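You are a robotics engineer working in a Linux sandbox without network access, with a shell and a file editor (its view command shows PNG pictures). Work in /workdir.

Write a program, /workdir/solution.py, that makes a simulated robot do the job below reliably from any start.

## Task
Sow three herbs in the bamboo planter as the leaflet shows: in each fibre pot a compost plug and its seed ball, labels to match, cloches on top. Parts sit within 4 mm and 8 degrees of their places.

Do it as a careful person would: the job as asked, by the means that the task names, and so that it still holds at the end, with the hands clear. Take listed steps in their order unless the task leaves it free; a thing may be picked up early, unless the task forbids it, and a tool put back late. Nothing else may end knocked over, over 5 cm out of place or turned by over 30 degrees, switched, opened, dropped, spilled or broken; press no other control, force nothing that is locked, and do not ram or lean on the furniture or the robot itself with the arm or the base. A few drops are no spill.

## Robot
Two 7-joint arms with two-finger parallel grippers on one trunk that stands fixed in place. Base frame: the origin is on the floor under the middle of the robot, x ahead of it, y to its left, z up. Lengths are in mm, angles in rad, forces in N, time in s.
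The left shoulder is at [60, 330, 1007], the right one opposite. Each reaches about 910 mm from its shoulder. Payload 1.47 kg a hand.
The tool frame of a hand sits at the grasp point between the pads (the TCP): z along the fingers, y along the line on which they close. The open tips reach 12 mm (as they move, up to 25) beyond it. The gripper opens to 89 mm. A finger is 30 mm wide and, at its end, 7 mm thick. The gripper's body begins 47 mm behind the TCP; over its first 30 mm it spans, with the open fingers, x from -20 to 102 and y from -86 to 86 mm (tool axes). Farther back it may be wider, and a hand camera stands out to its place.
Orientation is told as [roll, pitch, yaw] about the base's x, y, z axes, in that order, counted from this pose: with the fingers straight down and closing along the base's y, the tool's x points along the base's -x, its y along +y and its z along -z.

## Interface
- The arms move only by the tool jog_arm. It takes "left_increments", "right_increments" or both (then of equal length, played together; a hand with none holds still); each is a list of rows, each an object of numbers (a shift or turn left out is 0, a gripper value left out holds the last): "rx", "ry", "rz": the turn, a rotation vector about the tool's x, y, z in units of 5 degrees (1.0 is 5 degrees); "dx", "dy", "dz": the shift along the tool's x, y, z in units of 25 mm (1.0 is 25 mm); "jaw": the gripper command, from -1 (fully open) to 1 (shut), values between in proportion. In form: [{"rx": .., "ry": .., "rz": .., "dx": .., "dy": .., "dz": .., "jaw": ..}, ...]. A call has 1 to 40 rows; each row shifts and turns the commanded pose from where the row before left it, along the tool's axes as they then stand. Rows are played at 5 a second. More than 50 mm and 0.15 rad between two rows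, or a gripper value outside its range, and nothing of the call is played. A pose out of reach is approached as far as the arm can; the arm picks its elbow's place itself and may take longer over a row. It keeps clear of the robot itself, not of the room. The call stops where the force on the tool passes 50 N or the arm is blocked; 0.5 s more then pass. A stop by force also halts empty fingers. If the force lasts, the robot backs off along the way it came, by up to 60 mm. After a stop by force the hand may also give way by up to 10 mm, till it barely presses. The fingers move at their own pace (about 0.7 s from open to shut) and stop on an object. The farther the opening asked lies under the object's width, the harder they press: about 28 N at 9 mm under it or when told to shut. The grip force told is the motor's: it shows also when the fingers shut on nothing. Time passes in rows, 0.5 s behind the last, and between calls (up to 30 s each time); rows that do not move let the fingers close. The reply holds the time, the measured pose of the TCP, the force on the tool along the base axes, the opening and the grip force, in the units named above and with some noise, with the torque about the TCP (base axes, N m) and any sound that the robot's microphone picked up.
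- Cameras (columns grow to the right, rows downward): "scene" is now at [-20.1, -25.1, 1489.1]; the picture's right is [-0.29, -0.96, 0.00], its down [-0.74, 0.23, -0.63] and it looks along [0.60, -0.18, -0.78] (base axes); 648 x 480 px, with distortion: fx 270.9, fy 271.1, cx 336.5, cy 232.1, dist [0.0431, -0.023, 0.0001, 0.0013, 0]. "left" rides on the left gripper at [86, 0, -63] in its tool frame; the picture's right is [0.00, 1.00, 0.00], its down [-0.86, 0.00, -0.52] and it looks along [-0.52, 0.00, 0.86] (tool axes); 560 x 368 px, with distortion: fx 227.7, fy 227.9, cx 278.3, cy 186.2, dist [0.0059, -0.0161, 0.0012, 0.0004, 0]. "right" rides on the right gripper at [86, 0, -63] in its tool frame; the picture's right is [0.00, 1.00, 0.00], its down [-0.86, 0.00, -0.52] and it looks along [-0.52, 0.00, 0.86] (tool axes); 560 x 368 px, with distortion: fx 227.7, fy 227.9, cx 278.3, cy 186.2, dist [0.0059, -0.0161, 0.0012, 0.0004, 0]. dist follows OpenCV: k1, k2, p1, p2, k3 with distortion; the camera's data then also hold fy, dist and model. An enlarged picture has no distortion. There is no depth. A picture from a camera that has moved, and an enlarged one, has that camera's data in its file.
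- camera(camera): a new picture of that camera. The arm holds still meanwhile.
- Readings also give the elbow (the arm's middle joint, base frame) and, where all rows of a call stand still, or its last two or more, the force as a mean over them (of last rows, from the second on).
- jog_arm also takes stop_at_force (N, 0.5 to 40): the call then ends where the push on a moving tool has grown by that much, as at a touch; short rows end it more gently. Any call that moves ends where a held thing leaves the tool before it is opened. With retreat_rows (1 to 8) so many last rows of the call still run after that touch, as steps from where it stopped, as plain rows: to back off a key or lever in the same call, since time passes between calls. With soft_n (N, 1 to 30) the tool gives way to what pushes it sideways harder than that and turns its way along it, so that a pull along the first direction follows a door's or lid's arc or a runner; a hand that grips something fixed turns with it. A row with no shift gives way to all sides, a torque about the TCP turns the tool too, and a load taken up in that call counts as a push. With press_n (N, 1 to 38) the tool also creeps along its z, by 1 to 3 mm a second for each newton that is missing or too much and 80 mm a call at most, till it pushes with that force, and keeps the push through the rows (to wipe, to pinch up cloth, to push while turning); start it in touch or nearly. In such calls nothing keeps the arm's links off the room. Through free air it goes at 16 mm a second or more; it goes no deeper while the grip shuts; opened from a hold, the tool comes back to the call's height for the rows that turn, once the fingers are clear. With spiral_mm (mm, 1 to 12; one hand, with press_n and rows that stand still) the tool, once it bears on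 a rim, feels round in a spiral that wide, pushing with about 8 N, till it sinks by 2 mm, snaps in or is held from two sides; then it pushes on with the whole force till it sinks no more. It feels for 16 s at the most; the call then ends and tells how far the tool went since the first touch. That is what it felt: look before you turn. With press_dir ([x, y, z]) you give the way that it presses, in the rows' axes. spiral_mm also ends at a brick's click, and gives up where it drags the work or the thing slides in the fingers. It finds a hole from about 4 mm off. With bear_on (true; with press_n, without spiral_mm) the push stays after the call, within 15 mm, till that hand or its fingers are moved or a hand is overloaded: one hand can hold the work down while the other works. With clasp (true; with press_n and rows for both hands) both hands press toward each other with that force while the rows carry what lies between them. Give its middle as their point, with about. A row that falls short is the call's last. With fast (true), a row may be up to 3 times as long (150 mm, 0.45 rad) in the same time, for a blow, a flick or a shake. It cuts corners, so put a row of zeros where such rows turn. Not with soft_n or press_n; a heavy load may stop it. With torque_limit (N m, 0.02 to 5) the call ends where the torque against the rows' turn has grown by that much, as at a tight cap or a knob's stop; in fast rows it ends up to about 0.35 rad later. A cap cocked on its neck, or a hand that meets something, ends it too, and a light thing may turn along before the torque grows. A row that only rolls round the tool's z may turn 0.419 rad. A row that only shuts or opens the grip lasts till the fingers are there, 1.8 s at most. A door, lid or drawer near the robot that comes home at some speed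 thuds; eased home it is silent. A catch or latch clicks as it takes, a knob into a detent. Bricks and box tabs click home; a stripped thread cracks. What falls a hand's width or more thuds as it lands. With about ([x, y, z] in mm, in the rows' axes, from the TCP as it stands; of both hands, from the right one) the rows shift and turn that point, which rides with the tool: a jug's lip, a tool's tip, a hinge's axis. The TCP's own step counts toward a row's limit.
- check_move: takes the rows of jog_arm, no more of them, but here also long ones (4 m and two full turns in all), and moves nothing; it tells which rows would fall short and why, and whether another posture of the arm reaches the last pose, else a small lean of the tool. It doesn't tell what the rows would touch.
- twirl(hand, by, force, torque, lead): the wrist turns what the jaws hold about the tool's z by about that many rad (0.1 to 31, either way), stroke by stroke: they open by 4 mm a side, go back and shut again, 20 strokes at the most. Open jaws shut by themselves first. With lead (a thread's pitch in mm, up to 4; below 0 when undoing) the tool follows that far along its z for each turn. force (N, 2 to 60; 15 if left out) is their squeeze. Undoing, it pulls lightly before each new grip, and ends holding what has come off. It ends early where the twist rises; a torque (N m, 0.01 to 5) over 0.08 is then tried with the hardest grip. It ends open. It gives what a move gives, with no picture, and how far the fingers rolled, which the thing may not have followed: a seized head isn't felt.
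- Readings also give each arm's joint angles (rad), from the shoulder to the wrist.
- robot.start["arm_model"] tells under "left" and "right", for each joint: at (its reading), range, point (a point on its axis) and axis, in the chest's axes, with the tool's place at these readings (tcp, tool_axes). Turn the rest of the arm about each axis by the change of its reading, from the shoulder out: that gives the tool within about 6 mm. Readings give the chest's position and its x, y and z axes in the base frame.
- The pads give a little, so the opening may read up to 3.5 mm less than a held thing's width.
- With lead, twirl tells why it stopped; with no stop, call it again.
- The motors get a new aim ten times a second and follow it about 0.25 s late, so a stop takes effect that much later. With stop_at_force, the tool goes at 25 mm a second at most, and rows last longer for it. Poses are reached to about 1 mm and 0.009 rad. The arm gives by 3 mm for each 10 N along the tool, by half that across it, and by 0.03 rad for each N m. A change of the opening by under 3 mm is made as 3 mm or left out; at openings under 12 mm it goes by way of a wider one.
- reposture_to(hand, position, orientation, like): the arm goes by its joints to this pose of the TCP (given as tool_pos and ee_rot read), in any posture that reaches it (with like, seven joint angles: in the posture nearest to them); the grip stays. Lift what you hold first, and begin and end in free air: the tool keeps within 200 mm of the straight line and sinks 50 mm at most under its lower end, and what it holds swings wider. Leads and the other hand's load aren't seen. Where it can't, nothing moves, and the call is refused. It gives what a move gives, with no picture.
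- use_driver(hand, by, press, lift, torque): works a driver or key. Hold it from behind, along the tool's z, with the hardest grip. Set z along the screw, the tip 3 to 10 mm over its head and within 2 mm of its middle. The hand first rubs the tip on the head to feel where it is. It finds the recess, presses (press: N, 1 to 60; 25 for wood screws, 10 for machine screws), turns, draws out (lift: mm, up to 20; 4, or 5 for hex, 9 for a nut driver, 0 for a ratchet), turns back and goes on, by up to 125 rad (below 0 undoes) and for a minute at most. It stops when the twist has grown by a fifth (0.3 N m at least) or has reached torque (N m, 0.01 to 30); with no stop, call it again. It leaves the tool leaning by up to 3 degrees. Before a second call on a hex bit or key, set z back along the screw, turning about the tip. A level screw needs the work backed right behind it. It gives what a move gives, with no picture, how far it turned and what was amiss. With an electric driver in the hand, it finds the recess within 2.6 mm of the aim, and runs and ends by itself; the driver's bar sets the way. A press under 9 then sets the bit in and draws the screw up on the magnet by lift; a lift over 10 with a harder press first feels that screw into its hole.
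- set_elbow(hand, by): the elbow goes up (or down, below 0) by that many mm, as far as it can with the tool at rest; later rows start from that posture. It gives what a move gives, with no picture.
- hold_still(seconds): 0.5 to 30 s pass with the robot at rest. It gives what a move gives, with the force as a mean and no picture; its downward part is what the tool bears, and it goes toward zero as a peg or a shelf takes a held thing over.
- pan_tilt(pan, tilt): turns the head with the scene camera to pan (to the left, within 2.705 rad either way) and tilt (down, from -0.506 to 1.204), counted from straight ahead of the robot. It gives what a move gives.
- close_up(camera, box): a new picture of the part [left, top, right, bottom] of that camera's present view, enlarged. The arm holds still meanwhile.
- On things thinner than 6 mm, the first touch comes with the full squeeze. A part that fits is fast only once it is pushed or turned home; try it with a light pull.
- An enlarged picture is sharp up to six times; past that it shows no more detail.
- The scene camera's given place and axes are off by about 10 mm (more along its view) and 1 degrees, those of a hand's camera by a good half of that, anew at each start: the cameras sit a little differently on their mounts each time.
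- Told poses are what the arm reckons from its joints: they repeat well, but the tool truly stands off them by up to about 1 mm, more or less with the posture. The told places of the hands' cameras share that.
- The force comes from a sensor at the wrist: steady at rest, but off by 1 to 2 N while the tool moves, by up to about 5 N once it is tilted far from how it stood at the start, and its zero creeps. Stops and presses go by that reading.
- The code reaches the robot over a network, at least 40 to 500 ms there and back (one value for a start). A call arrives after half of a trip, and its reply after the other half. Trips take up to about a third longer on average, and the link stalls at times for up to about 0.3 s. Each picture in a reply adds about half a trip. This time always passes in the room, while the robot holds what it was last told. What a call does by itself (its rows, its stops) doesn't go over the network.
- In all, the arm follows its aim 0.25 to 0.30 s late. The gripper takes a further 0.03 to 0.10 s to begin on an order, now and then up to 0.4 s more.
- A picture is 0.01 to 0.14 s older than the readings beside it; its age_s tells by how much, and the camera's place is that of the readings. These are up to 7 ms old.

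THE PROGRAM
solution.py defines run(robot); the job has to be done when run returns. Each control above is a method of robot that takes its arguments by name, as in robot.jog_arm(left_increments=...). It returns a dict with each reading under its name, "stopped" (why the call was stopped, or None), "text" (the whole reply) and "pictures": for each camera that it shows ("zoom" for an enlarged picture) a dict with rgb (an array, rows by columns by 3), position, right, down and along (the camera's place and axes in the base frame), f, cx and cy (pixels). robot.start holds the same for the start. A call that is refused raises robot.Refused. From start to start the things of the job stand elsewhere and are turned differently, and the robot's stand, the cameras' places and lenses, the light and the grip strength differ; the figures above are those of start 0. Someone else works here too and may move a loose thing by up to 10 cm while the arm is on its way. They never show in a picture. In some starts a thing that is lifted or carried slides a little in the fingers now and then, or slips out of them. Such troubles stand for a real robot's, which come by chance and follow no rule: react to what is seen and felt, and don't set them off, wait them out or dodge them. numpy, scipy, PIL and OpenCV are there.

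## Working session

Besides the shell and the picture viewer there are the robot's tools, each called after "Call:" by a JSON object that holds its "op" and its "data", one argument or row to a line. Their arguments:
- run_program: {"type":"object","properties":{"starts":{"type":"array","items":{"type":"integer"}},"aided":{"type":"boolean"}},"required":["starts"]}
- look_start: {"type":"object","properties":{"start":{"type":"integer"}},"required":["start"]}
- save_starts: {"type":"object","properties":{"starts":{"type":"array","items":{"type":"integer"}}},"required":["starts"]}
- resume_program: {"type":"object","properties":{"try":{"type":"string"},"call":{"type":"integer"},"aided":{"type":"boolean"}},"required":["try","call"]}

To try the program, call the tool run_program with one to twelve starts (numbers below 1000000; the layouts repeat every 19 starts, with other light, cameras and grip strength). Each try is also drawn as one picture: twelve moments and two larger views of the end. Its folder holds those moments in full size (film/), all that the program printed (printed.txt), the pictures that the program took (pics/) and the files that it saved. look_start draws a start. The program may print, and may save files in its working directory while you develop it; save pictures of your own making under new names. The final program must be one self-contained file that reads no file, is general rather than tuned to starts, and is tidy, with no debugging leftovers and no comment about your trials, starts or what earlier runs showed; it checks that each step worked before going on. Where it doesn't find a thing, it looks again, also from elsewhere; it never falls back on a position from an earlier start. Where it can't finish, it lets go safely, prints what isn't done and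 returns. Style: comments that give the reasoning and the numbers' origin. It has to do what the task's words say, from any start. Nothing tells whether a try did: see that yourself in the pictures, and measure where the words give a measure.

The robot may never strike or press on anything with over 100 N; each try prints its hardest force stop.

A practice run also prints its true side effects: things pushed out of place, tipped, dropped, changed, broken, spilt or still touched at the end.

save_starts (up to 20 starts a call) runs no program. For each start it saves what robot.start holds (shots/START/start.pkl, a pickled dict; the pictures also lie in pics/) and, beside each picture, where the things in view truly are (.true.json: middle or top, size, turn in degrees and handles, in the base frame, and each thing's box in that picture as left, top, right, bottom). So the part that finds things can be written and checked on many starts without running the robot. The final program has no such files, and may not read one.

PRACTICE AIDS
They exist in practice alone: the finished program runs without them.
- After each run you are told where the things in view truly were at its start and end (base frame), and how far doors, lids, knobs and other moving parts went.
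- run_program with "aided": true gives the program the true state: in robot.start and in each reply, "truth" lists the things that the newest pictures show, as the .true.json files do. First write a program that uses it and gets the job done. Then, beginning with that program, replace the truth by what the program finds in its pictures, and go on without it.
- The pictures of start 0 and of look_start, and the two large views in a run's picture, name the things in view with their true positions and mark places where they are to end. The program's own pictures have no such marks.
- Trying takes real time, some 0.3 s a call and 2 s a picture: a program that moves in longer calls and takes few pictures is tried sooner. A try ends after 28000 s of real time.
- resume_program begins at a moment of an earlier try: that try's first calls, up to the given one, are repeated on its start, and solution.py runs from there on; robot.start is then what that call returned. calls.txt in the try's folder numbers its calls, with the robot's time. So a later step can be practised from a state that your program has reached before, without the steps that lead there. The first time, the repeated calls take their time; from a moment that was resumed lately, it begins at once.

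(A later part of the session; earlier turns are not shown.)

```bash
cd /workdir && ls && wc -l src/*.py && cat build.sh exp.sh && cat src/a_head.py src/b_view.py
```

```text
aided1.py
aided2.py
base.py
build.sh
cal.pkl
debug.py
dl.py
ds.py
dv.py
ed.py
exp.sh
lay.py
lib.py
m0.png
m1.png
m2.png
meas.py
mkstate.py
mont.py
pics
rs.sh
runs
sab.sh
shots
show.py
sm.py
solution.py
src
src_v1
src_v2
src_v3
start0
t_cal.py
t_cross.py
t_find.py
t_geo.py
t_head.py
t_head2.py
t_hold.py
t_lab.py
t_leaf.py
t_rel.py
t_shape.py
t_slot.py
t_stray.py
t_surv.py
t_x.py
x_drag.py
x_drop.py
x_move.py
x_reach.py
x_sab.py
x_tmp.py
  215 src/a_head.py
  368 src/b_view.py
  271 src/c_parts.py
  144 src/d_arm.py
  733 src/e_job.py
 1731 total
cat src/[a-z]_*.py > solution.py
[ "$1" = dev ] && cat debug.py >> solution.py
python -c "import ast;ast.parse(open('solution.py').read())"; wc -l solution.py
cat src/[a-z]_*.py debug.py $1 > solution.py; python -c "import ast;ast.parse(open('solution.py').read())"
"""Sow three herbs in the bamboo planter, in the leaflet's order: pots, compost plugs,
seed balls, labels, cloches.

The right arm does the work and the left one is parked.  The head camera gives a first
survey.  The hand camera, calibrated on the planter, measures each part just before it is
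gripped, again in the hand over its place, and once more after it has been let go.
Lengths are in mm, forces in N, headings and pitches in degrees, in the base frame.
"""
import contextlib
import copy
import functools
import itertools
from dataclasses import dataclass, field

import cv2
import numpy as np
from scipy.ndimage import map_coordinates, maximum_filter
from scipy.optimize import least_squares
from scipy.spatial.transform import Rotation

UP = np.array([0.0, 0.0, 1.0])

# The planter in its own frame: origin in the middle of its top, x along it from the first
# herb to the last, y towards the label slots.  Sizes are taken from enlarged pictures.
PLANTER_HALF = np.array([138.0, 58.15])
PLANTER_HEIGHT = 34.0
STATIONS = (-88.0, 0.0, 88.0)
WELL_Y, WELL_RADIUS = -10.8, 25.6
SLOT_Y, SLOT_HALF = 46.15, np.array([8.8, 1.8])
BLOCK_HALF, BLOCK_HEIGHT = np.array([75.0, 15.0]), 30.0  # the block that holds the labels
TABLE_Z = 740.0  # for the head camera's survey; the hand camera then measures it

# The leaflet's board, 428 x 303 and leaning back by 31 degrees, from the middle of its foot.
LEAFLET = np.array([[-214.0, 0, 0], [214.0, 0, 0], [214.0, 156.0, 260.0], [-214.0, 156.0, 260.0]])


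# ---------------------------------------------------------------------------- geometry

def turn(axis, degrees):
    return Rotation.from_euler(axis, degrees, degrees=True).as_matrix()


def unit(v):
    return v / np.linalg.norm(v, axis=-1, keepdims=True)


def wrap(degrees):
    return (degrees + 180.0) % 360.0 - 180.0


def bearing(v):
    return float(np.degrees(np.arctan2(v[1], v[0])))


@dataclass
class Pose:
    """A place and a set of axes (the columns of R)."""
    p: np.ndarray
    R: np.ndarray = field(default_factory=lambda: np.eye(3))

    def __call__(self, points):
        return np.asarray(points, float) @ self.R.T + self.p

    def __matmul__(self, other):
        return Pose(self(other.p), self.R @ other.R)

    def inverse(self):
        return Pose(-self.R.T @ self.p, self.R.T)

    def shifted(self, by):
        return Pose(self.p + np.asarray(by, float), self.R)

    def nudged(self, step, pivot=(0.0, 0.0, 0.0)):
        """Shifted by step[:3] and turned by step[3:] (degrees) about a point of its own."""
        spin = Rotation.from_rotvec(step[3:], degrees=True).as_matrix()
        centre = self(pivot)
        return Pose(centre + step[:3] + spin @ (self.p - centre), spin @ self.R)

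    @property
    def yaw(self):
        return bearing(self.R[:, 0])

    @property
    def tilt(self):
        return float(np.degrees(np.arccos(np.clip(self.R[2, 2], -1.0, 1.0))))


def upright(x, y, z, yaw=0.0):
    return Pose(np.array([x, y, z], float), turn("z", yaw))


def circle(radius, z, count=48, centre=(0.0, 0.0)):
    a = np.linspace(0.0, 2 * np.pi, count, endpoint=False)
    return np.column_stack([centre[0] + radius * np.cos(a), centre[1] + radius * np.sin(a),
                            np.full(count, float(z))])


def lathe(*rings):
    """Points of a round body, from (radius, height) pairs."""
    return np.vstack([circle(radius, z) for radius, z in rings])


def rectangle(half, z=0.0, centre=(0.0, 0.0)):
    signs = np.array([[-1, -1], [1, -1], [1, 1], [-1, 1]])
    return np.column_stack([signs * half + centre, np.full(4, float(z))])


def box_corners(low, high):
    return np.array([[x, y, z] for x in (low[0], high[0]) for y in (low[1], high[1])
                     for z in (low[2], high[2])], float)


def trace(loop, spacing):
    """Evenly spread points on a closed polygon, and the direction of travel at each."""
    sides = np.roll(loop, -1, axis=0) - loop
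    ends = np.cumsum(np.linalg.norm(sides, axis=1))
    count = max(8, int(ends[-1] / spacing))
    along = (np.arange(count) + 0.5) * ends[-1] / count
    side = np.searchsorted(ends, along)
    ahead = unit(sides[side])
    return loop[side] + sides[side] - ahead * (ends[side] - along)[:, None], ahead


# ---------------------------------------------------------------------------- the hand

FULL_OPENING = 89.0
SHOULDER = np.array([60.0, -330.0, 1007.0])
FINGERS_DOWN = np.diag([-1.0, 1.0, -1.0])


def hand_axes(heading, pitch):
    """Fingers down, then leant by pitch towards the camera's side.  At heading 0 the
    camera is on the robot's side of the hand."""
    return turn("z", heading) @ turn("y", pitch) @ FINGERS_DOWN


def fingertip(opening):
    """How far the tips reach beyond the TCP: they swing on 55 mm links, from 12 mm when
    wide open to 25 mm at an opening of 18 mm."""
    return np.sqrt(55.0 ** 2 - (opening / 2 - 9.0) ** 2) - 30.0


def hand_boxes(opening):
    """The hand as boxes (low corner, high corner) in the tool frame; the first six are the
    fingers and their links.  Measured on pictures of the hand from the side."""
    tip, half = fingertip(opening), opening / 2
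    elbow = 58.0 + 0.32 * opening
    boxes = []
    for near, far, wide, top, bottom in ((half, half + 7.0, 15.0, tip - 42.0, tip),
                                         (half, half + 14.0, 15.0, tip - 47.0, tip - 14.0),
                                         (half, elbow, 18.0, -90.0, tip - 45.0)):
        boxes.append(((-wide, near, top), (wide, far, bottom)))
        boxes.append(((-wide, -far, top), (wide, -near, bottom)))
    boxes.append(((-22.0, -52.0, -77.0), (22.0, 52.0, -47.0)))     # body
    boxes.append(((-40.0, -52.0, -160.0), (40.0, 52.0, -77.0)))
    boxes.append(((20.0, -18.0, -110.0), (103.0, 18.0, -47.0)))    # camera and bracket
    boxes.append(((-52.0, -52.0, -290.0), (52.0, 52.0, -160.0)))   # wrist
    return boxes


def clearance(tool, boxes, points):
    """The least distance from boxes that ride with the tool to any of the points."""
    local = tool.inverse()(points)[:, None]
    low, high = np.array(boxes).transpose(1, 0, 2)
    return float(np.linalg.norm(np.maximum(np.maximum(low - local, local - high), 0), axis=2).min())


def lowest(tool, boxes):
    return min(tool(box_corners(*box))[:, 2].min() for box in boxes)


@dataclass
class Stance:
    """A pose of the hand with its fingers closing along a level line."""
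    p: np.ndarray
    heading: float
    pitch: float = 0.0

    def __post_init__(self):
        # The last joint cannot swing the camera past the side of the shoulder.  Counting
        # headings from there makes each turn take the way round that is open.
        self.outward = bearing(self.p - SHOULDER)
        self.heading = self.outward + (self.heading - self.outward) % 360.0

    @classmethod
    def of(cls, pose):
        return cls(pose.p, bearing(pose.R[:, 1]) - 90.0,
                   float(np.degrees(np.arctan2(pose.R[2, 0], -pose.R[2, 2]))))

    @property
    def pose(self):
        return Pose(self.p, hand_axes(self.heading, self.pitch))

    def raised(self, by):
        return Stance(self.p + by * UP, self.heading, self.pitch)

    def aside(self, by):
        return Stance(self.pose([0.0, by, 0.0]), self.heading, self.pitch)

    def spare_reach(self):
        """How much farther the arm could stretch.  From the arm's model: 649 mm from the
        shoulder to a wrist joint that lies 247 mm behind the TCP and 76 mm off its axis."""
        if abs(self.heading - self.outward - 180.0) > 150.0:
            return -np.inf
        axis = self.pose.R[:, 2]
        wrist = self.p - 247.0 * axis - SHOULDER
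        along = wrist @ axis
        return 649.0 - np.hypot(along, np.linalg.norm(wrist - along * axis) - 76.0)

    def steps_to(self, goal, pace):
        """Stances on the straight way, at most pace mm and 7 degrees apart."""
        shift, swing, tip = goal.p - self.p, goal.heading - self.heading, goal.pitch - self.pitch
        count = int(max(np.linalg.norm(shift) / pace, np.hypot(swing, tip) / 7.0)) + 1
        return [Stance(self.p + t * shift, self.heading + t * swing, self.pitch + t * tip)
                for t in np.arange(1, count + 1) / count]


# ---------------------------------------------------------------------------- pictures

class View:
    """A picture together with its camera."""

    def __init__(self, picture, mount=None, gains=1.0):
        self.rgb = picture["rgb"].astype(np.float32) * np.asarray(gains, np.float32)
        axes = np.column_stack([picture["right"], picture["down"], picture["along"]])
        self.told = Pose(np.array(picture["position"], float),
                         Rotation.from_matrix(axes).as_matrix())
        self.camera = self.told if mount is None else self.told @ mount
        self.focal = np.array([picture["f"], picture.get("fy", picture["f"])], float)
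        self.centre = np.array([picture["cx"], picture["cy"]], float)
        self.distortion = np.array(picture.get("dist", np.zeros(5)), float)
        self.size = np.array(self.rgb.shape[1::-1])
        self.free = np.ones(self.rgb.shape[:2], np.float32)  # 0 where something hides the view
        self.maps = {}

    def rebalance(self, gains):
        self.rgb, self.maps = self.rgb * np.asarray(gains, np.float32), {}

    def project(self, points):
        local = (np.asarray(points, float) - self.camera.p) @ self.camera.R
        depth = np.maximum(local[..., 2], 1.0)
        x, y = local[..., 0] / depth, local[..., 1] / depth
        k1, k2, p1, p2, k3 = self.distortion
        r2 = np.minimum(x * x + y * y, 2.5)  # the lens model holds only inside the picture
        k = 1 + r2 * (k1 + r2 * (k2 + r2 * k3))
        return self.centre + self.focal * np.stack(
            [x * k + 2 * p1 * x * y + p2 * (r2 + 2 * x * x),
             y * k + p1 * (r2 + 2 * y * y) + 2 * p2 * x * y], axis=-1)

    def scale(self, point):
        """Pixels to the millimetre at that point."""
        return self.focal[0] / max((point - self.camera.p) @ self.camera.R[:, 2], 20.0)

    def hide(self, points, margin=2.0):
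        """Rule out the part of the picture that a convex body covers, margin mm wider."""
        local = (points - self.camera.p) @ self.camera.R
        if local[:, 2].min() < 5.0:
            return
        hull = cv2.convexHull(np.clip(self.project(points), -2e4, 2e4).round().astype(np.int32))
        cv2.fillConvexPoly(self.free, hull, 0.0)
        if margin > 0:
            width = max(1, int(2 * margin * self.scale(points.mean(axis=0))))
            cv2.polylines(self.free, [hull], True, 0.0, width)

    def without(self, bodies):
        """The same picture with those bodies ruled out as well."""
        view = copy.copy(self)
        view.free = self.free.copy()
        for points in bodies:
            view.hide(points)
        return view

    def map(self, feature):
        if feature not in self.maps:
            self.maps[feature] = feature(cv2.GaussianBlur(self.rgb, (0, 0), 0.7))
        return self.maps[feature]

    @staticmethod
    def sample(image, pixels):
        """The image at those pixels, 0 outside it."""
        at = [pixels[..., 1], pixels[..., 0]]
        if image.ndim == 2:
            return map_coordinates(image, at, order=1)
        return np.stack([map_coordinates(image[..., c], at, order=1)
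                         for c in range(image.shape[2])], axis=-1)

    def sees(self, points):
        return self.sample(self.free, self.project(points)) > 0.99

    def plan(self, image, middle, half, cell):
        """The image redrawn on the level square round middle, and the place of each cell."""
        steps = np.arange(-half, half + cell / 2, cell)
        x, y = np.meshgrid(steps, steps)
        places = middle + np.stack([x, y, np.zeros_like(x)], axis=-1)
        pixels = np.clip(self.project(places), -1e4, 1e4).astype(np.float32)
        return cv2.remap(image, pixels[..., 0], pixels[..., 1], cv2.INTER_LINEAR), places


# Feature maps: each is high on its part and low round it.  All but the first are ratios or
# logarithms, so that shade and exposure drop out.  The constants keep the grain of dark
# areas down.

def ratio(rgb, a, b):
    return (rgb[..., a] - rgb[..., b]) / (rgb[..., a] + rgb[..., b] + 12.0)


def bamboo(rgb):
    return (rgb[..., 0] - rgb[..., 2]) / 120.0


def tan(rgb):
    """A pot is brighter than what lies round it in some channel, or warmer in colour."""
    return np.dstack([np.log(rgb + 10.0), 1.5 * ratio(rgb, 0, 2)])


def paper(rgb):
    return np.log(rgb.min(axis=2) + 10.0)


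def light(rgb):
    return np.log(rgb.mean(axis=2) + 10.0)


def dark(rgb):
    return -light(rgb)


def glass(rgb):
    return ratio(rgb, 2, 0)


def fibre(rgb):
    """The pots' tan lies between the table's grey (ratio 0.1) and the bamboo (0.43)."""
    return -np.abs(ratio(rgb, 0, 2) - 0.29)


def red(rgb):
    return np.maximum(ratio(rgb, 0, 1) - 0.5 * np.abs(ratio(rgb, 1, 2)) - 0.05, 0)


def yellow(rgb):
    """Yellow paint has red and green nearly level (ratio 0.07); bamboo has 0.14 or more."""
    return np.maximum(ratio(rgb, 1, 2) - 2.0 * np.abs(ratio(rgb, 0, 1) - 0.05) - 0.1, 0)


def blue(rgb):
    return np.maximum(glass(rgb) + 0.1, 0)


def green(rgb):
    return np.maximum(np.minimum(ratio(rgb, 1, 0), ratio(rgb, 1, 2)), 0)


@functools.cache
def unprinted(colour):
    """That colour's map with a label's lettering filled in; its strokes are under 9 px wide."""
    stamp = cv2.getStructuringElement(cv2.MORPH_ELLIPSE, (11, 11))
    return lambda rgb: cv2.morphologyEx(colour(rgb), cv2.MORPH_CLOSE, stamp)


HERBS = (red, yellow, blue)  # basil, dill, parsley: the leaflet's order from left to right


# ---------------------------------------------------------------------------- outlines

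@dataclass
class Edge:
    """Points of a part's outline, in the part's frame.  Seen from the camera, the side that
    is high in the feature map lies to the left of the direction of travel."""
    points: np.ndarray
    ahead: np.ndarray
    feature: object
    contrast: float  # the least step in the map that counts as this edge

    def where(self, keep):
        return Edge(self.points[keep], self.ahead[keep], self.feature, self.contrast)


def silhouette(view, pose, body, feature, contrast, spacing=2.0, behind=None):
    """The outline of a convex body, without what the convex body "behind" covers."""
    def hull(points):
        return cv2.convexHull(view.project(pose(points)).astype(np.float32), clockwise=True,
                              returnPoints=False).ravel()

    edge = Edge(*trace(body[hull(body)], spacing), feature, contrast)
    if behind is None:
        return edge
    cover = view.project(pose(behind[hull(behind)])).astype(np.float32)
    return edge.where(np.array([cv2.pointPolygonTest(cover, tuple(pixel), False) < 0
                                for pixel in view.project(pose(edge.points))]))


@dataclass
class Fit:
    pose: Pose
    match: float  # share of the outline in view that was found where the pose puts it
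    seen: float   # share of the outline that is in view


def search_edge(view, edge, pose, reach):
    """Look across the outline, reach mm to either side, for the step that belongs to it."""
    points = pose(edge.points)
    pixels = view.project(points)
    ahead = view.project(points + 0.1 * edge.ahead @ pose.R.T) - pixels
    outward = unit(np.column_stack([-ahead[:, 1], ahead[:, 0]]) + 1e-12)
    scale = view.scale(points.mean(axis=0))
    span = max(reach * scale, 2.0)
    pace = max(0.5, span / 24)
    gap = int(round(max(1.5, 0.3 * scale) / pace)) or 1
    count = int(span / pace) + gap + 1
    offsets = np.arange(-count, count + 1) * pace
    lines = pixels[:, None] + offsets[:, None] * outward[:, None]
    profile = view.sample(view.map(edge.feature), lines)
    drop = profile[:, :-2 * gap] - profile[:, 2 * gap:]
    if drop.ndim == 3:
        drop = drop.max(axis=2)
    free = view.sample(view.free, lines) > 0.99
    drop *= free[:, :-2 * gap] & free[:, 2 * gap:]
    offsets = offsets[gap:-gap]
    peak = (drop[:, 1:-1] >= drop[:, :-2]) & (drop[:, 1:-1] >= drop[:, 2:])
    # Of several steps prefer the near one, so that a neighbour's edge does not capture it.
    merit = peak * np.minimum(drop[:, 1:-1], 4 * edge.contrast) \
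        * np.exp(-0.7 * (offsets[1:-1] / span) ** 2)
    best = merit.argmax(axis=1) + 1
    rows = np.arange(len(best))
    before, at, after = (drop[rows, best + k] for k in (-1, 0, 1))
    fine = 0.5 * (before - after) / np.minimum(before - 2 * at + after, -1e-6)
    found = pixels + (offsets[best] + np.clip(fine, -1, 1) * pace)[:, None] * outward
    seen = free[:, count - gap] & free[:, count + gap]
    return found, outward / scale, seen & (at > edge.contrast) & (merit.max(axis=1) > 0), seen


def fit_outline(views, outline, start, moves, reaches, slack=0.8, pivot=(0.0, 0.0, 0.0)):
    """Move a part until its outline lies on the edges in the pictures.

    outline(view, pose) lists the part's edges.  The rows of moves are the shifts and turns
    that are allowed (see Pose.nudged), each as large as it is expected to be at most.
    The search narrows through reaches; an edge within slack mm counts as a match.
    """
    moves = np.asarray(moves, float)
    amounts = np.zeros(len(moves))
    for reach in reaches:
        pose = start.nudged(amounts @ moves, pivot)
        edges = [(view, edge) for view in views for edge in outline(view, pose) if len(edge.points)]
        if not edges:
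            return Fit(pose, 0.0, 0.0)
        found, normals, good, seen = (np.concatenate(column) for column in zip(
            *[search_edge(view, edge, pose, reach) for view, edge in edges]))
        if good.sum() < 6:
            return Fit(pose, 0.0, float(seen.mean()))

        def misses(values):
            moved = start.nudged(values @ moves, pivot)
            pixels = np.vstack([view.project(moved(edge.points)) for view, edge in edges])
            return ((pixels - found) * normals).sum(axis=1)[good]

        for spread in (0.6, 0.3, 0.15):  # Gauss-Newton, trusting outliers less each time
            miss = misses(amounts)
            slopes = np.column_stack([(misses(amounts + 1e-4 * e) - miss) / 1e-4
                                      for e in np.eye(len(moves))])
            weights = 1.0 / (1.0 + (miss / max(spread * reach, 0.3 * slack)) ** 2) ** 2
            weighted = slopes.T * weights
            amounts = amounts - np.linalg.solve(weighted @ slopes + np.eye(len(moves)),
                                                weighted @ miss + amounts)
    slack = max(slack, 1.5 / views[0].scale(start.p))  # blur moves an edge by about a pixel
    match = (np.abs(misses(amounts)) < slack).sum() / max(seen.sum(), 1)
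    return Fit(start.nudged(amounts @ moves, pivot), float(match), float(seen.mean()))


def freedom(x=0.0, y=0.0, z=0.0, lean=0.0, yaw=0.0):
    """Moves for fit_outline along and about the base's axes."""
    sizes = np.array([x, y, z, lean, lean, yaw])
    return np.diag(sizes)[sizes > 0]


# ---------------------------------------------------------------------------- the planter

def planter_outline(empty_wells):
    border = Edge(*trace(rectangle(PLANTER_HALF), 4.0), bamboo, 0.10)
    holes = [Edge(*trace(rectangle(SLOT_HALF, 0, (x, SLOT_Y))[::-1], 1.0), bamboo, 0.10)
             for x in STATIONS]
    if empty_wells:
        holes += [Edge(*trace(circle(WELL_RADIUS, 0, 96, (x, WELL_Y))[::-1], 3.0), bamboo, 0.10)
                  for x in STATIONS]

    def outline(view, pose):
        # A side that shows as a narrow strip would be taken for a part of the top.
        eye = pose.inverse()(view.camera.p)
        strip = ((eye - border.points) * np.cross(border.ahead, UP)).sum(axis=1) \
            * PLANTER_HEIGHT / eye[2]
        return [border.where((strip < 0.0) | (strip > 5.0))] + holes

    return outline


def find_planter(view, middle, half, empty_wells=True):
    """Search the level square round middle for the planter's top; its fit, or None."""
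    cell = 4.0
    image, places = view.plan(np.clip(view.map(bamboo), 0, 1) * view.free, middle, half, cell)
    steps = np.arange(-44, 45) * cell
    x, y = np.meshgrid(steps, steps)
    guesses = []
    for yaw in range(0, 360, 5):
        local = np.stack([x, y, 0 * x], axis=-1) @ turn("z", yaw)
        outside = (np.abs(local[..., :2]) - PLANTER_HALF).max(axis=-1)
        top = outside < 0
        for station in STATIONS:
            top &= np.hypot(local[..., 0] - station, local[..., 1] - WELL_Y) > WELL_RADIUS
        rest = ~top & (outside < 20.0)
        score = cv2.filter2D(image, -1, (top / top.sum() - rest / rest.sum()).astype(np.float32),
                             borderType=cv2.BORDER_CONSTANT)
        guesses.append((score.max(), upright(*places.reshape(-1, 3)[score.argmax()], yaw)))
    fits = []
    for _, guess in sorted(guesses, key=lambda g: -g[0])[:3]:
        for flip in (0.0, 180.0):  # only the slots and the wells' offset tell its front
            fits.append(fit_outline([view], planter_outline(empty_wells),
                                    upright(*guess.p, guess.yaw + flip),
                                    freedom(30, 30, 15, 2, 15), (14, 10, 6, 3, 1.5)))
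    best = max(fits, key=lambda fit: fit.match)
    return best if best.match > 0.55 and best.seen > 0.4 else None


def white_balance(view, planter):
    """Gains that bring the bamboo to its usual colour, which takes out a camera's cast."""
    spots = planter([[x, y, 0] for x in np.arange(-130, 131, 5) for y in (-52, -44, 24, 32, 40)])
    colour = np.median(view.sample(view.rgb, view.project(spots[view.sees(spots)])), axis=0)
    gains = np.array([190.0, 141.0, 73.0]) / colour
    return gains / gains[1]


def solve_mount(sightings):
    """How the hand camera really sits, from (told camera pose, planter as seen from that
    camera) pairs: the mount that makes all of them show one level planter.
    Returns the mount, the planter and each sighting's misfit."""
    corners = rectangle(PLANTER_HALF)
    first = sightings[0][0] @ sightings[0][1]

    def unpack(v):
        return Pose(v[:3], Rotation.from_rotvec(v[3:6], degrees=True).as_matrix()), upright(*v[6:])

    def misfits(v):
        mount, planter = unpack(v)
        return np.array([(told @ mount @ seen)(corners) - planter(corners)
                         for told, seen in sightings])

    # The mount is off by some 6 mm and 0.6 degrees, a told pose by some 0.6 mm.
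    v = least_squares(lambda v: np.r_[misfits(v).ravel() / 0.6, v[:3] / 6.0, v[3:6] / 0.6],
                      np.r_[np.zeros(6), first.p, first.yaw], loss="soft_l1", f_scale=2.0).x
    return (*unpack(v), np.linalg.norm(misfits(v), axis=2).mean(axis=1))


def read_herbs(view, planter):
    """The herbs' colours from station to station, from the dots on the planter's front.
    None if this picture does not show them."""
    x, z = np.meshgrid(np.arange(-44.0, 44.0), np.arange(-26.0, -8.0))
    amounts = np.zeros((3, 3))
    for i, station in enumerate(STATIONS):
        front = planter(np.stack([x + station, 0 * x - PLANTER_HALF[1], z], axis=-1))
        for j, colour in enumerate(HERBS):
            amounts[i, j] = (view.sample(view.map(colour), view.project(front)) > 0.2).sum()
    order = amounts.argmax(axis=0)
    if len(set(order)) < 3 or amounts.max(axis=0).min() < 40:  # a dot covers some 150 mm2
        return None
    return [HERBS[j] for j in np.argsort(order)]


def find_leaflet(view, planter):
    """The leaflet, which stands somewhere behind the planter and faces about the same way."""
    points, ahead = trace(LEAFLET, 25.0)
    inward = np.cross(unit(np.cross(*np.diff(LEAFLET[:3], axis=0))), ahead)
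    image = cv2.GaussianBlur(cv2.dilate(view.map(paper), np.ones((3, 3))), (0, 0), 1.5)
    x, y = np.meshgrid(np.arange(-280, 281, 10), np.arange(40, 360, 10))
    feet = planter(np.stack([x, y, 0 * x - PLANTER_HEIGHT], axis=-1)).reshape(-1, 1, 3)
    guesses = []
    for yaw in planter.yaw + np.arange(-48, 49, 3):
        inside, outside = (view.sample(image, view.project(
            feet + (points + step * inward) @ turn("z", yaw).T)) for step in (9.0, -14.0))
        score = np.clip(inside - outside, -0.3, 0.3).mean(axis=1)
        guesses.append((score.max(), upright(*feet[score.argmax(), 0], yaw)))
    border = [Edge(*trace(LEAFLET, 8.0), paper, 0.12)]
    fit = fit_outline([view], lambda view, pose: border, max(guesses, key=lambda g: g[0])[1],
                      freedom(20, 20, yaw=10), (20, 12, 6, 4), slack=4.0)
    return fit.pose if fit.match > 0.5 else None
```

```bash
cd /workdir && cat src/c_parts.py
```

```text
# ---------------------------------------------------------------------------- the parts

STRAIGHT = 8.0  # up to this tilt, the task counts a part as upright


class Part:
    """A part of the kit.  Its frame starts in the middle of its foot, with z up its axis.
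    The shapes were fitted to enlarged pictures of the parts."""
    name = ""
    body = None       # points whose convex hull holds the part
    stand = 0.0       # height of its foot over the table, as the kit is laid out
    marks = ()        # (feature, height, inner and outer radius) of rings that stand out
    least_mark = 0.0  # how clearly they do so at the least
    least_match = 0.6  # share of its outline that has to be found where it is loose
    least_seated = 0.5  # and in its place, where more of it is in shade
    sunk = 0.0        # so much of it, from the foot up, is out of sight now

    lean = 5.0    # a first guess at its tilt may be out by so much
    lying = None  # its tilt when it lies on its side
    blot = None   # what stands out then: (feature, height on its axis, radius)
    holds = ()    # heights on its axis at which it can be taken then, the best first
    bite = None   # where that point lies on the pads: (mm aside, mm from the tips)

    seat = (WELL_Y, 0.0)  # y and z of its foot in the planter's frame, once in place
    buried = 0.0          # so much of it is out of sight there
    entry = 0.0           # from this height over the seat on, something surrounds it
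    drop = 0.0            # it is let go this high over the seat
    holder = None         # the kind of part that takes it, if that is not the planter

    jaws = ()        # openings: to come down round it, to hold it, to let it go
    width = 0.0      # where it is gripped
    pinch = 0.0      # height of the fingertips on it
    room = 1.0       # how much lower a corner of pitched fingers may reach

    def __init__(self, colour=None, pose=None):
        self.colour, self.pose = colour, pose
        self.station = None  # index of the station that it sits at
        self.held = False
        self.stray = False   # whether its height and its tilt are in doubt

    def __str__(self):
        return f"{self.colour.__name__} {self.name}" if self.colour else self.name

    @property
    def height(self):
        return self.body[:, 2].max()

    @property
    def middle(self):
        return self.pose([0.0, 0.0, self.height / 2])

    @property
    def fallen(self):
        return self.lying is not None and self.pose.tilt > STRAIGHT

    def laid(self, middle, direction, tilt):
        """Its pose round that middle, tilted towards that bearing."""
        axes = turn("z", direction) @ turn("y", tilt)
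        return Pose(middle - self.height / 2 * axes[:, 2], axes)

    def edges(self, view, pose):
        raise NotImplementedError

    def outline(self, view, pose):
        return [edge.where(edge.points[:, 2] >= self.sunk) for edge in self.edges(view, pose)]

    def fit(self, views, start, moves, reach, pivot=None):
        """Fit it near start, searching reach mm wide at first and 1 mm at last."""
        reaches = np.geomspace(reach, 1.0, 2 + int(np.log2(reach) * 1.3))
        return fit_outline(views, self.outline, start, moves, reaches,
                           pivot=(0.0, 0.0, self.sunk if pivot is None else pivot))

    def locate(self, views, start, reach):
        """Fit it where it rests, near start."""
        moves = freedom(10, 10, 5, self.lean, 2 * self.lean) if self.stray else freedom(10, 10, 0.5)
        return self.fit(views, start, moves, reach)

    def headings(self, pose):
        """Headings of the hand at which the fingers fit it."""
        if pose.tilt > STRAIGHT:
            return np.array([0.0, 180.0]) + bearing(pose.R[:, 2])
        return np.arange(0.0, 360.0, 15.0)

    def straightened(self):
        """Its pose once the fingers have closed on it, which takes out a slight lean."""
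        if self.pose.tilt > STRAIGHT:
            return self.pose
        return upright(*self.pose([0.0, 0.0, self.pinch]) - self.pinch * UP, self.pose.yaw)

    def grip(self, pitch):
        """Its pose in the tool frame when it is taken upright at that pitch.  Its axis runs
        through the middle of the fingertips, or nearer to their low corner if that would
        reach too deep."""
        aside = np.sign(pitch) * min(0.0, self.room / (abs(np.sin(np.radians(pitch))) + 1e-6) - 15)
        axes = hand_axes(0.0, pitch).T
        return Pose(np.array([aside, 0.0, fingertip(self.width)]) - self.pinch * axes[:, 2], axes)

    def righting_grip(self, pitch, height):
        """The same for a part that is taken fallen and stands upright at that pitch."""
        aside, depth = self.bite
        low_side = np.sign(pitch * (self.pose.tilt - abs(pitch)))  # of the pads, as they take it
        point = np.array([low_side * aside, 0.0, fingertip(self.width) - depth])
        axes = hand_axes(0.0, pitch).T
        return Pose(point - height * axes[:, 2], axes)


class Pot(Part):
    name = "fibre pot"
    wall, rim = lathe((19.8, 0), (28.8, 56)), lathe((31.7, 57.4), (31.2, 59.0))
    body = np.vstack([wall, rim])
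    marks, least_mark = ((light, 58.5, 29.0, 32.0),), 0.10
    lying, blot, holds, bite = 79.0, (fibre, 34.0, 26.0), (50.0,), (0.0, 12.0)
    seat, buried, entry = (WELL_Y, -26.0), 34.0, 26.0
    # The rim gives 1.3 mm to the newton and cracks at 47 mm.  This holds it at 51 mm with 8 N.
    jaws, width, pinch, room = (78.0, 48.5, 70.0), 51.0, 35.0, 4.0

    def edges(self, view, pose):
        oval = np.array([1.0, self.width / 62.0 if self.held else 1.0, 1.0])
        wall, rim = self.wall * oval, self.rim * oval
        lip = Edge(*trace(circle(29.5, 59.0, 96)[::-1] * oval, 2.0), tan, 0.2)
        eye = pose.inverse()(view.camera.p)
        # The lip shows against the shaded inside only on the camera's side.
        return [silhouette(view, pose, rim, tan, 0.12, behind=wall),
                silhouette(view, pose, wall, tan, 0.10, behind=rim),
                lip.where((lip.points[:, :2] @ eye[:2] > 0) & (eye[2] > self.height))]


class Plug(Part):
    name = "compost plug"
    body = lathe((15.1, 0), (22.5, 40.8), (21.0, 43))
    marks, least_mark = ((dark, 26.0, 0.0, 22.0),), 0.35
    lying, blot, holds, bite = 80.0, (dark, 24.0, 19.0), (38.0,), (0.0, 10.0)
    # The fingers do not fit into the pot beside it: they stop 2 mm over the rim.
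    seat, buried, entry, drop = (WELL_Y, -23.0), 36.0, 55.0, 24.0
    holder = Pot
    jaws, width, pinch = (60.0, 40.0, 52.0), 44.0, 34.0

    def edges(self, view, pose):
        eye = pose.inverse()(view.camera.p)
        shape = silhouette(view, pose, self.body, dark, 0.2)
        if self.sunk:  # in the pot, a black gap borders it on the camera's side
            shape = shape.where(shape.points[:, :2] @ eye[:2] < 0)
        hole = Edge(*trace(circle(10.4, 41.0, 96), 1.5), dark, 0.15)
        return [shape, hole] if eye[2] > 80.0 else [shape]


class Ball(Part):
    name = "seed ball"
    body = lathe(*[(9 * np.sin(a), 9 - 9 * np.cos(a)) for a in np.linspace(0.01, np.pi, 13)])
    stand, least_mark, least_match, lean = 12.0, 0.15, 0.8, 0.0
    # The fingers stop 1 mm over the plug, and the ball falls into its hollow.
    seat, buried, entry, drop = (WELL_Y, 8.0), 8.0, 24.0, 8.0
    holder = Plug
    jaws, width, pinch = (34.0, 13.0, 24.0), 17.0, 5.0

    @property
    def marks(self):
        return ((self.colour, 9.0, 0.0, 9.0),)

    def edges(self, view, pose):
        return [silhouette(view, pose, self.body, self.colour, 0.05, 1.0)]


class Label(Part):
    name = "label"
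    face = ([(8 * np.cos(a), 85 + 8 * np.sin(a)) for a in np.linspace(0, np.pi, 9)]
            + [(side, z) for side in (-8, 8) for z in (9, 35, 60)] + [(-2.5, 0), (2.5, 0)])
    body = np.array([[x, y, z] for x, z in face for y in (-1.1, 1.1)])
    stand, sunk = 8.0, 22.0  # in a block that is 30 mm high
    least_mark, least_seated = 0.06, 0.72
    seat, buried, entry = (SLOT_Y, -26.0), 26.0, 26.0
    jaws, width, pinch, room = (20.0, 0.0, 16.0), 2.0, 73.0, 15.0

    @property
    def marks(self):
        return [(self.colour, z, 0.0, 4.0) for z in (30.0, 45.0, 70.0, 88.0)]

    def edges(self, view, pose):
        shown = np.maximum(self.body, [-np.inf, -np.inf, self.sunk])
        shape = silhouette(view, pose, shown, unprinted(self.colour), 0.04, 1.0)
        # Seen edge on, only its two short ends tell where it is along the line of sight.
        return [shape, shape.where(np.repeat(np.flatnonzero(abs(shape.ahead[:, 1]) > 0.8), 6))]

    def locate(self, views, start, reach):
        moves = freedom(10, 10, 5, 5, 20) if self.stray else freedom(10, 10, 0.5, 2, 20)
        return max((self.fit(views, upright(*start.p, yaw), moves, reach)
                    for yaw in range(0, 180, 30)), key=lambda fit: fit.match)

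    def headings(self, pose):
        return np.array([-90.0, 90.0]) + bearing(pose.R[:, 1])  # its faces are printed alike


class FlatLabel(Label):
    """A label that has fallen on its face.  The fingers can only get at its edges, with the
    corner that touches the table, so its y runs across its width."""
    body = Label.body @ turn("z", 90.0)
    stand, sunk, marks = 0.0, 0.0, ()
    lying, holds, bite = 90.0, (80.0, 60.0, 40.0, 15.0), (13.0, 2.0)
    seat, drop = (SLOT_Y, -26.0, 90.0), 8.0  # the drop keeps pitched fingers off the pot
    jaws, width = (23.0, 9.0, 23.0), 16.0
    locate = Part.locate

    @property
    def blot(self):
        return unprinted(self.colour), 85.0, 8.0


class Cloche(Part):
    name = "cloche"
    knob = lathe((8.8, 65.6), (8.8, 79.2), (7.8, 80))
    dome = lathe((39.1, 0), *[(37.7 * np.cos(a), 31.6 + 34.2 * np.sin(a))
                              for a in np.radians(np.arange(0, 80, 10))])
    body = np.vstack([knob, dome])
    marks, least_mark = ((green, 72.0, 0.0, 10.0),), 0.06
    entry = 32.0
    jaws, width, pinch, room = (44.0, 10.0, 40.0), 17.0, 67.0, 1.0

    def edges(self, view, pose):
        return [silhouette(view, pose, self.knob, green, 0.05, 1.0),
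                silhouette(view, pose, self.dome, glass, 0.025, 3.0, behind=self.knob)]


def find_marks(view, marks, least, middle, half):
    """The places in the level square round middle over which those marks stand out best."""
    if not marks:
        return []
    cell = max(half / 200.0, 1.0)
    score = 0.0
    for feature, z, inner, outer in marks:
        image, places = view.plan(view.map(feature), middle + z * UP, half, cell)
        free = view.plan(view.free, middle + z * UP, half, cell)[0]
        steps = np.arange(-int((outer + 8) / cell), int((outer + 8) / cell) + 1) * cell
        r = np.hypot(*np.meshgrid(steps, steps))
        means, shown = [], 1.0
        for area in ((r >= inner) & (r <= outer),
                     (np.abs(r - outer - 5) <= 3) | (np.abs(r - inner + 5) <= 3)):
            kernel = (area / area.sum()).astype(np.float32)
            share = cv2.filter2D(free, -1, kernel)
            means.append(cv2.filter2D(image * free, -1, kernel) / np.maximum(share, 0.01))
            shown = shown * (share > 0.6)
        score = score + shown * (means[0] - means[1]) / len(marks)
    peaks = np.argwhere((score == maximum_filter(score, int(24 / cell))) & (score > least))
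    return [np.r_[places[row, column, :2], middle[2]]
            for row, column in sorted(peaks, key=lambda peak: -score[tuple(peak)])[:8]]


def find_standing(view, part, middle, half):
    """Fits of parts like this one that stand in the level square round middle."""
    fits = [part.locate([view], upright(*place), 8.0)
            for place in find_marks(view, part.marks, part.least_mark, middle, half)]
    return [fit for fit in fits if fit.match > part.least_match and fit.seen > 0.5]


def find_stray(views, part, middle, half):
    """The same for a part that may also lean, lie on its side, or rest somewhat higher or
    lower than middle.  Pictures from two places tell its height, so it has to show in both."""
    starts = [part.locate(views[:1], upright(*place), 8.0).pose
              for place in find_marks(views[0], part.marks, part.least_mark, middle, half)]
    if part.lying:
        feature, along, radius = part.blot
        rise = 1.0 if isinstance(part, Label) else radius
        for place in find_marks(views[0], [(feature, rise, 0.0, radius)], 0.03, middle, half)[:4]:
            # From one direction to the next, the foot moves by 20 mm.
            for direction in np.arange(0.0, 360.0, np.degrees(20.0 / along)):
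                pose = part.laid(place + rise * UP, direction, part.lying)
                starts.append(pose.shifted((part.height / 2 - along) * pose.R[:, 2]))
    moves = freedom(10, 10, 10, 2 * part.lean, 4 * part.lean)
    fits = [part.fit(views, start, moves, 12.0, part.height / 2) for start in starts]
    return [fit for fit in fits if fit.match > part.least_match and fit.seen > 0.75]
```

```bash
cd /workdir && cat src/d_arm.py
```

```text
# ---------------------------------------------------------------------------- the robot

class Setback(Exception):
    """A step did not work; the job may go on after a new look."""


class NoWay(Setback):
    """No way to a stance is both free and within reach; nothing has moved."""


def read_pose(reply, hand):
    return Pose(np.array(reply[f"{hand}_tool_pos"], float),
                Rotation.from_euler("xyz", reply[f"{hand}_ee_rot"]).as_matrix() @ FINGERS_DOWN)


def rows_through(start, poses):
    """Rows for jog_arm, in its units of 25 mm and 5 degrees."""
    rows = []
    for before, pose in zip([start] + poses, poses):
        step = before.inverse() @ pose
        values = np.r_[step.p / 25.0, Rotation.from_matrix(step.R).as_rotvec(degrees=True) / 5.0]
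        rows.append(dict(zip(("dx", "dy", "dz", "rx", "ry", "rz"), values.tolist())))
    return rows


class Arm:
    """The right arm, its gripper and its camera."""

    def __init__(self, robot):
        self.robot = robot
        self.read(robot.start)
        self.aim = self.tool
        self.lens = View(robot.start["pictures"]["right"])
        self.camera_in_tool = self.tool.inverse() @ self.lens.told
        self.mount, self.gains = None, 1.0  # set by the calibration
        self.load, self.grip = None, None   # the part in the hand and its pose there
        self.source = None                  # the stance at which it was taken

    def read(self, reply):
        self.tool = read_pose(reply, "right")
        self.opening, self.squeeze = reply["right_grip_width"], reply["right_grip_force"]
        self.wrist_flipped = reply["right_joint angles"][5] < 0.0
        return reply.get("stopped")

    @property
    def stance(self):
        return Stance.of(self.tool)

    def take_home_posture(self):
        """Elbow up and wrist unflipped, off to the right where the head sees past the arm.
        From this posture all of the table is reached without a change of branch."""
        self.read(self.robot.reposture_to(
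            hand="right", position=[400.0, -560.0, 1100.0], orientation=[0.0, 0.0, 1.05],
            like=[-1.0, -0.2, 0.4, 1.9, 0.1, 1.5, 1.5]))
        self.aim = self.tool

    def set_jaws(self, opening):
        if abs(opening - self.opening) > 1.0:
            self.read(self.robot.jog_arm(
                right_increments=[{"jaw": float(1.0 - 2.0 * opening / FULL_OPENING)}]))

    def holds_something(self):
        """Empty fingers reach the opening asked without force, or shut on each other.  A soft
        pot can make the force flicker, so a low reading is taken again."""
        if self.squeeze < 1.5:
            self.read(self.robot.hold_still(seconds=0.5))
        return self.squeeze > 1.5 and self.opening > 1.0

    def move(self, *goals, pace=40.0, touch=None):
        """Go straight from goal to goal and come to rest.  With touch, stop at that force.
        Returns whether the way was free."""
        poses = [step.pose for start, goal in zip((self.stance,) + goals, goals)
                 for step in start.steps_to(goal, pace)]
        poses += poses[-1:] * 2
        limit = {} if touch is None else {"stop_at_force": touch}
        while poses:
            # Rows go on from the last aim.  The joints stick within some 0.6 mm of it, so
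            # only half of the last miss is made up for: all of it would set them hunting.
            miss = self.aim.inverse() @ self.tool
            half = Rotation.from_rotvec(Rotation.from_matrix(miss.R).as_rotvec() / 2).as_matrix()
            rows = rows_through(self.aim @ Pose(miss.p / 2, half), poses[:40])
            stopped = self.read(self.robot.jog_arm(right_increments=rows, **limit))
            self.aim = poses[:40][-1]
            stopped = stopped or np.linalg.norm(self.aim.p - self.tool.p) > 15.0
            if stopped:
                self.aim = self.tool
            if self.load and not self.holds_something():
                raise Setback(f"the {self.load} slipped out of the fingers")
            if stopped:
                return False
            poses = poses[40:]
        return True

    def slide(self, way, force):
        """Shift the tool by way while it presses on what it touches with that force."""
        poses = [self.tool.shifted(share * way) for share in (0, 0, 0.25, 0.5, 0.75, 1, 1, 1)]
        self.read(self.robot.jog_arm(right_increments=rows_through(self.tool, poses),
                                     press_n=force))
        self.aim = self.tool

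    def settle_at(self, goal, within=1.0, point=(0.0, 0.0, 0.0), along=np.eye(3)):
        """Bring a point of the tool to where it is at goal, to within so much along those
        directions.  A touch of 8 N, well over the sensor's drift in motion, calls that off."""
        for _ in range(6):
            miss = goal.pose(point) - self.tool(point)
            if np.linalg.norm(along @ miss) < within and np.linalg.norm(miss) < 1.5 \
                    and np.linalg.norm(goal.p - self.tool.p) < 1.5:
                return
            if not self.move(goal, pace=10.0, touch=8.0):
                raise Setback("the hand was stopped on its way")
        if np.linalg.norm(goal.p - self.tool.p) > 3.0:
            raise Setback("the hand did not get to its place")

    def look(self, at=None, span=None):
        """A picture from the hand: all of its view, or span mm of it round a point."""
        if at is None:
            picture = self.robot.camera(camera="right")["pictures"]["right"]
        else:
            self.lens.camera = self.tool @ self.camera_in_tool @ (self.mount or Pose(np.zeros(3)))
            picture = close_up(self.robot, "right", self.lens, at, span)
        view = View(picture, self.mount, self.gains)
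        self.tool = view.told @ self.camera_in_tool.inverse()
        for box in hand_boxes(self.opening)[:6]:
            view.hide(self.tool(box_corners(*box)), 2.0 if self.mount else 7.0)
        return view


def close_up(robot, camera, view, at, span):
    """An enlarged picture of what lies within span mm round a point of that camera's view."""
    size = view.size * np.clip(span * view.scale(at) / view.size[0], 1 / 6, 1.0)
    corner = np.clip(view.project(at) - size / 2, 0, view.size - size)
    box = [int(v) for v in np.r_[corner, corner + size]]
    return robot.close_up(camera=camera, box=box)["pictures"]["zoom"]


def park_left_arm(robot):
    """Straight out to its own side, at a height where nothing stands."""
    start = read_pose(robot.start, "left")
    goal = np.array([400.0, 330.0, 1100.0])
    count = int(np.linalg.norm(goal - start.p) / 40.0) + 1
    poses = [start.shifted((goal - start.p) * (i + 1) / count) for i in range(count)]
    robot.jog_arm(left_increments=rows_through(start, poses))
```

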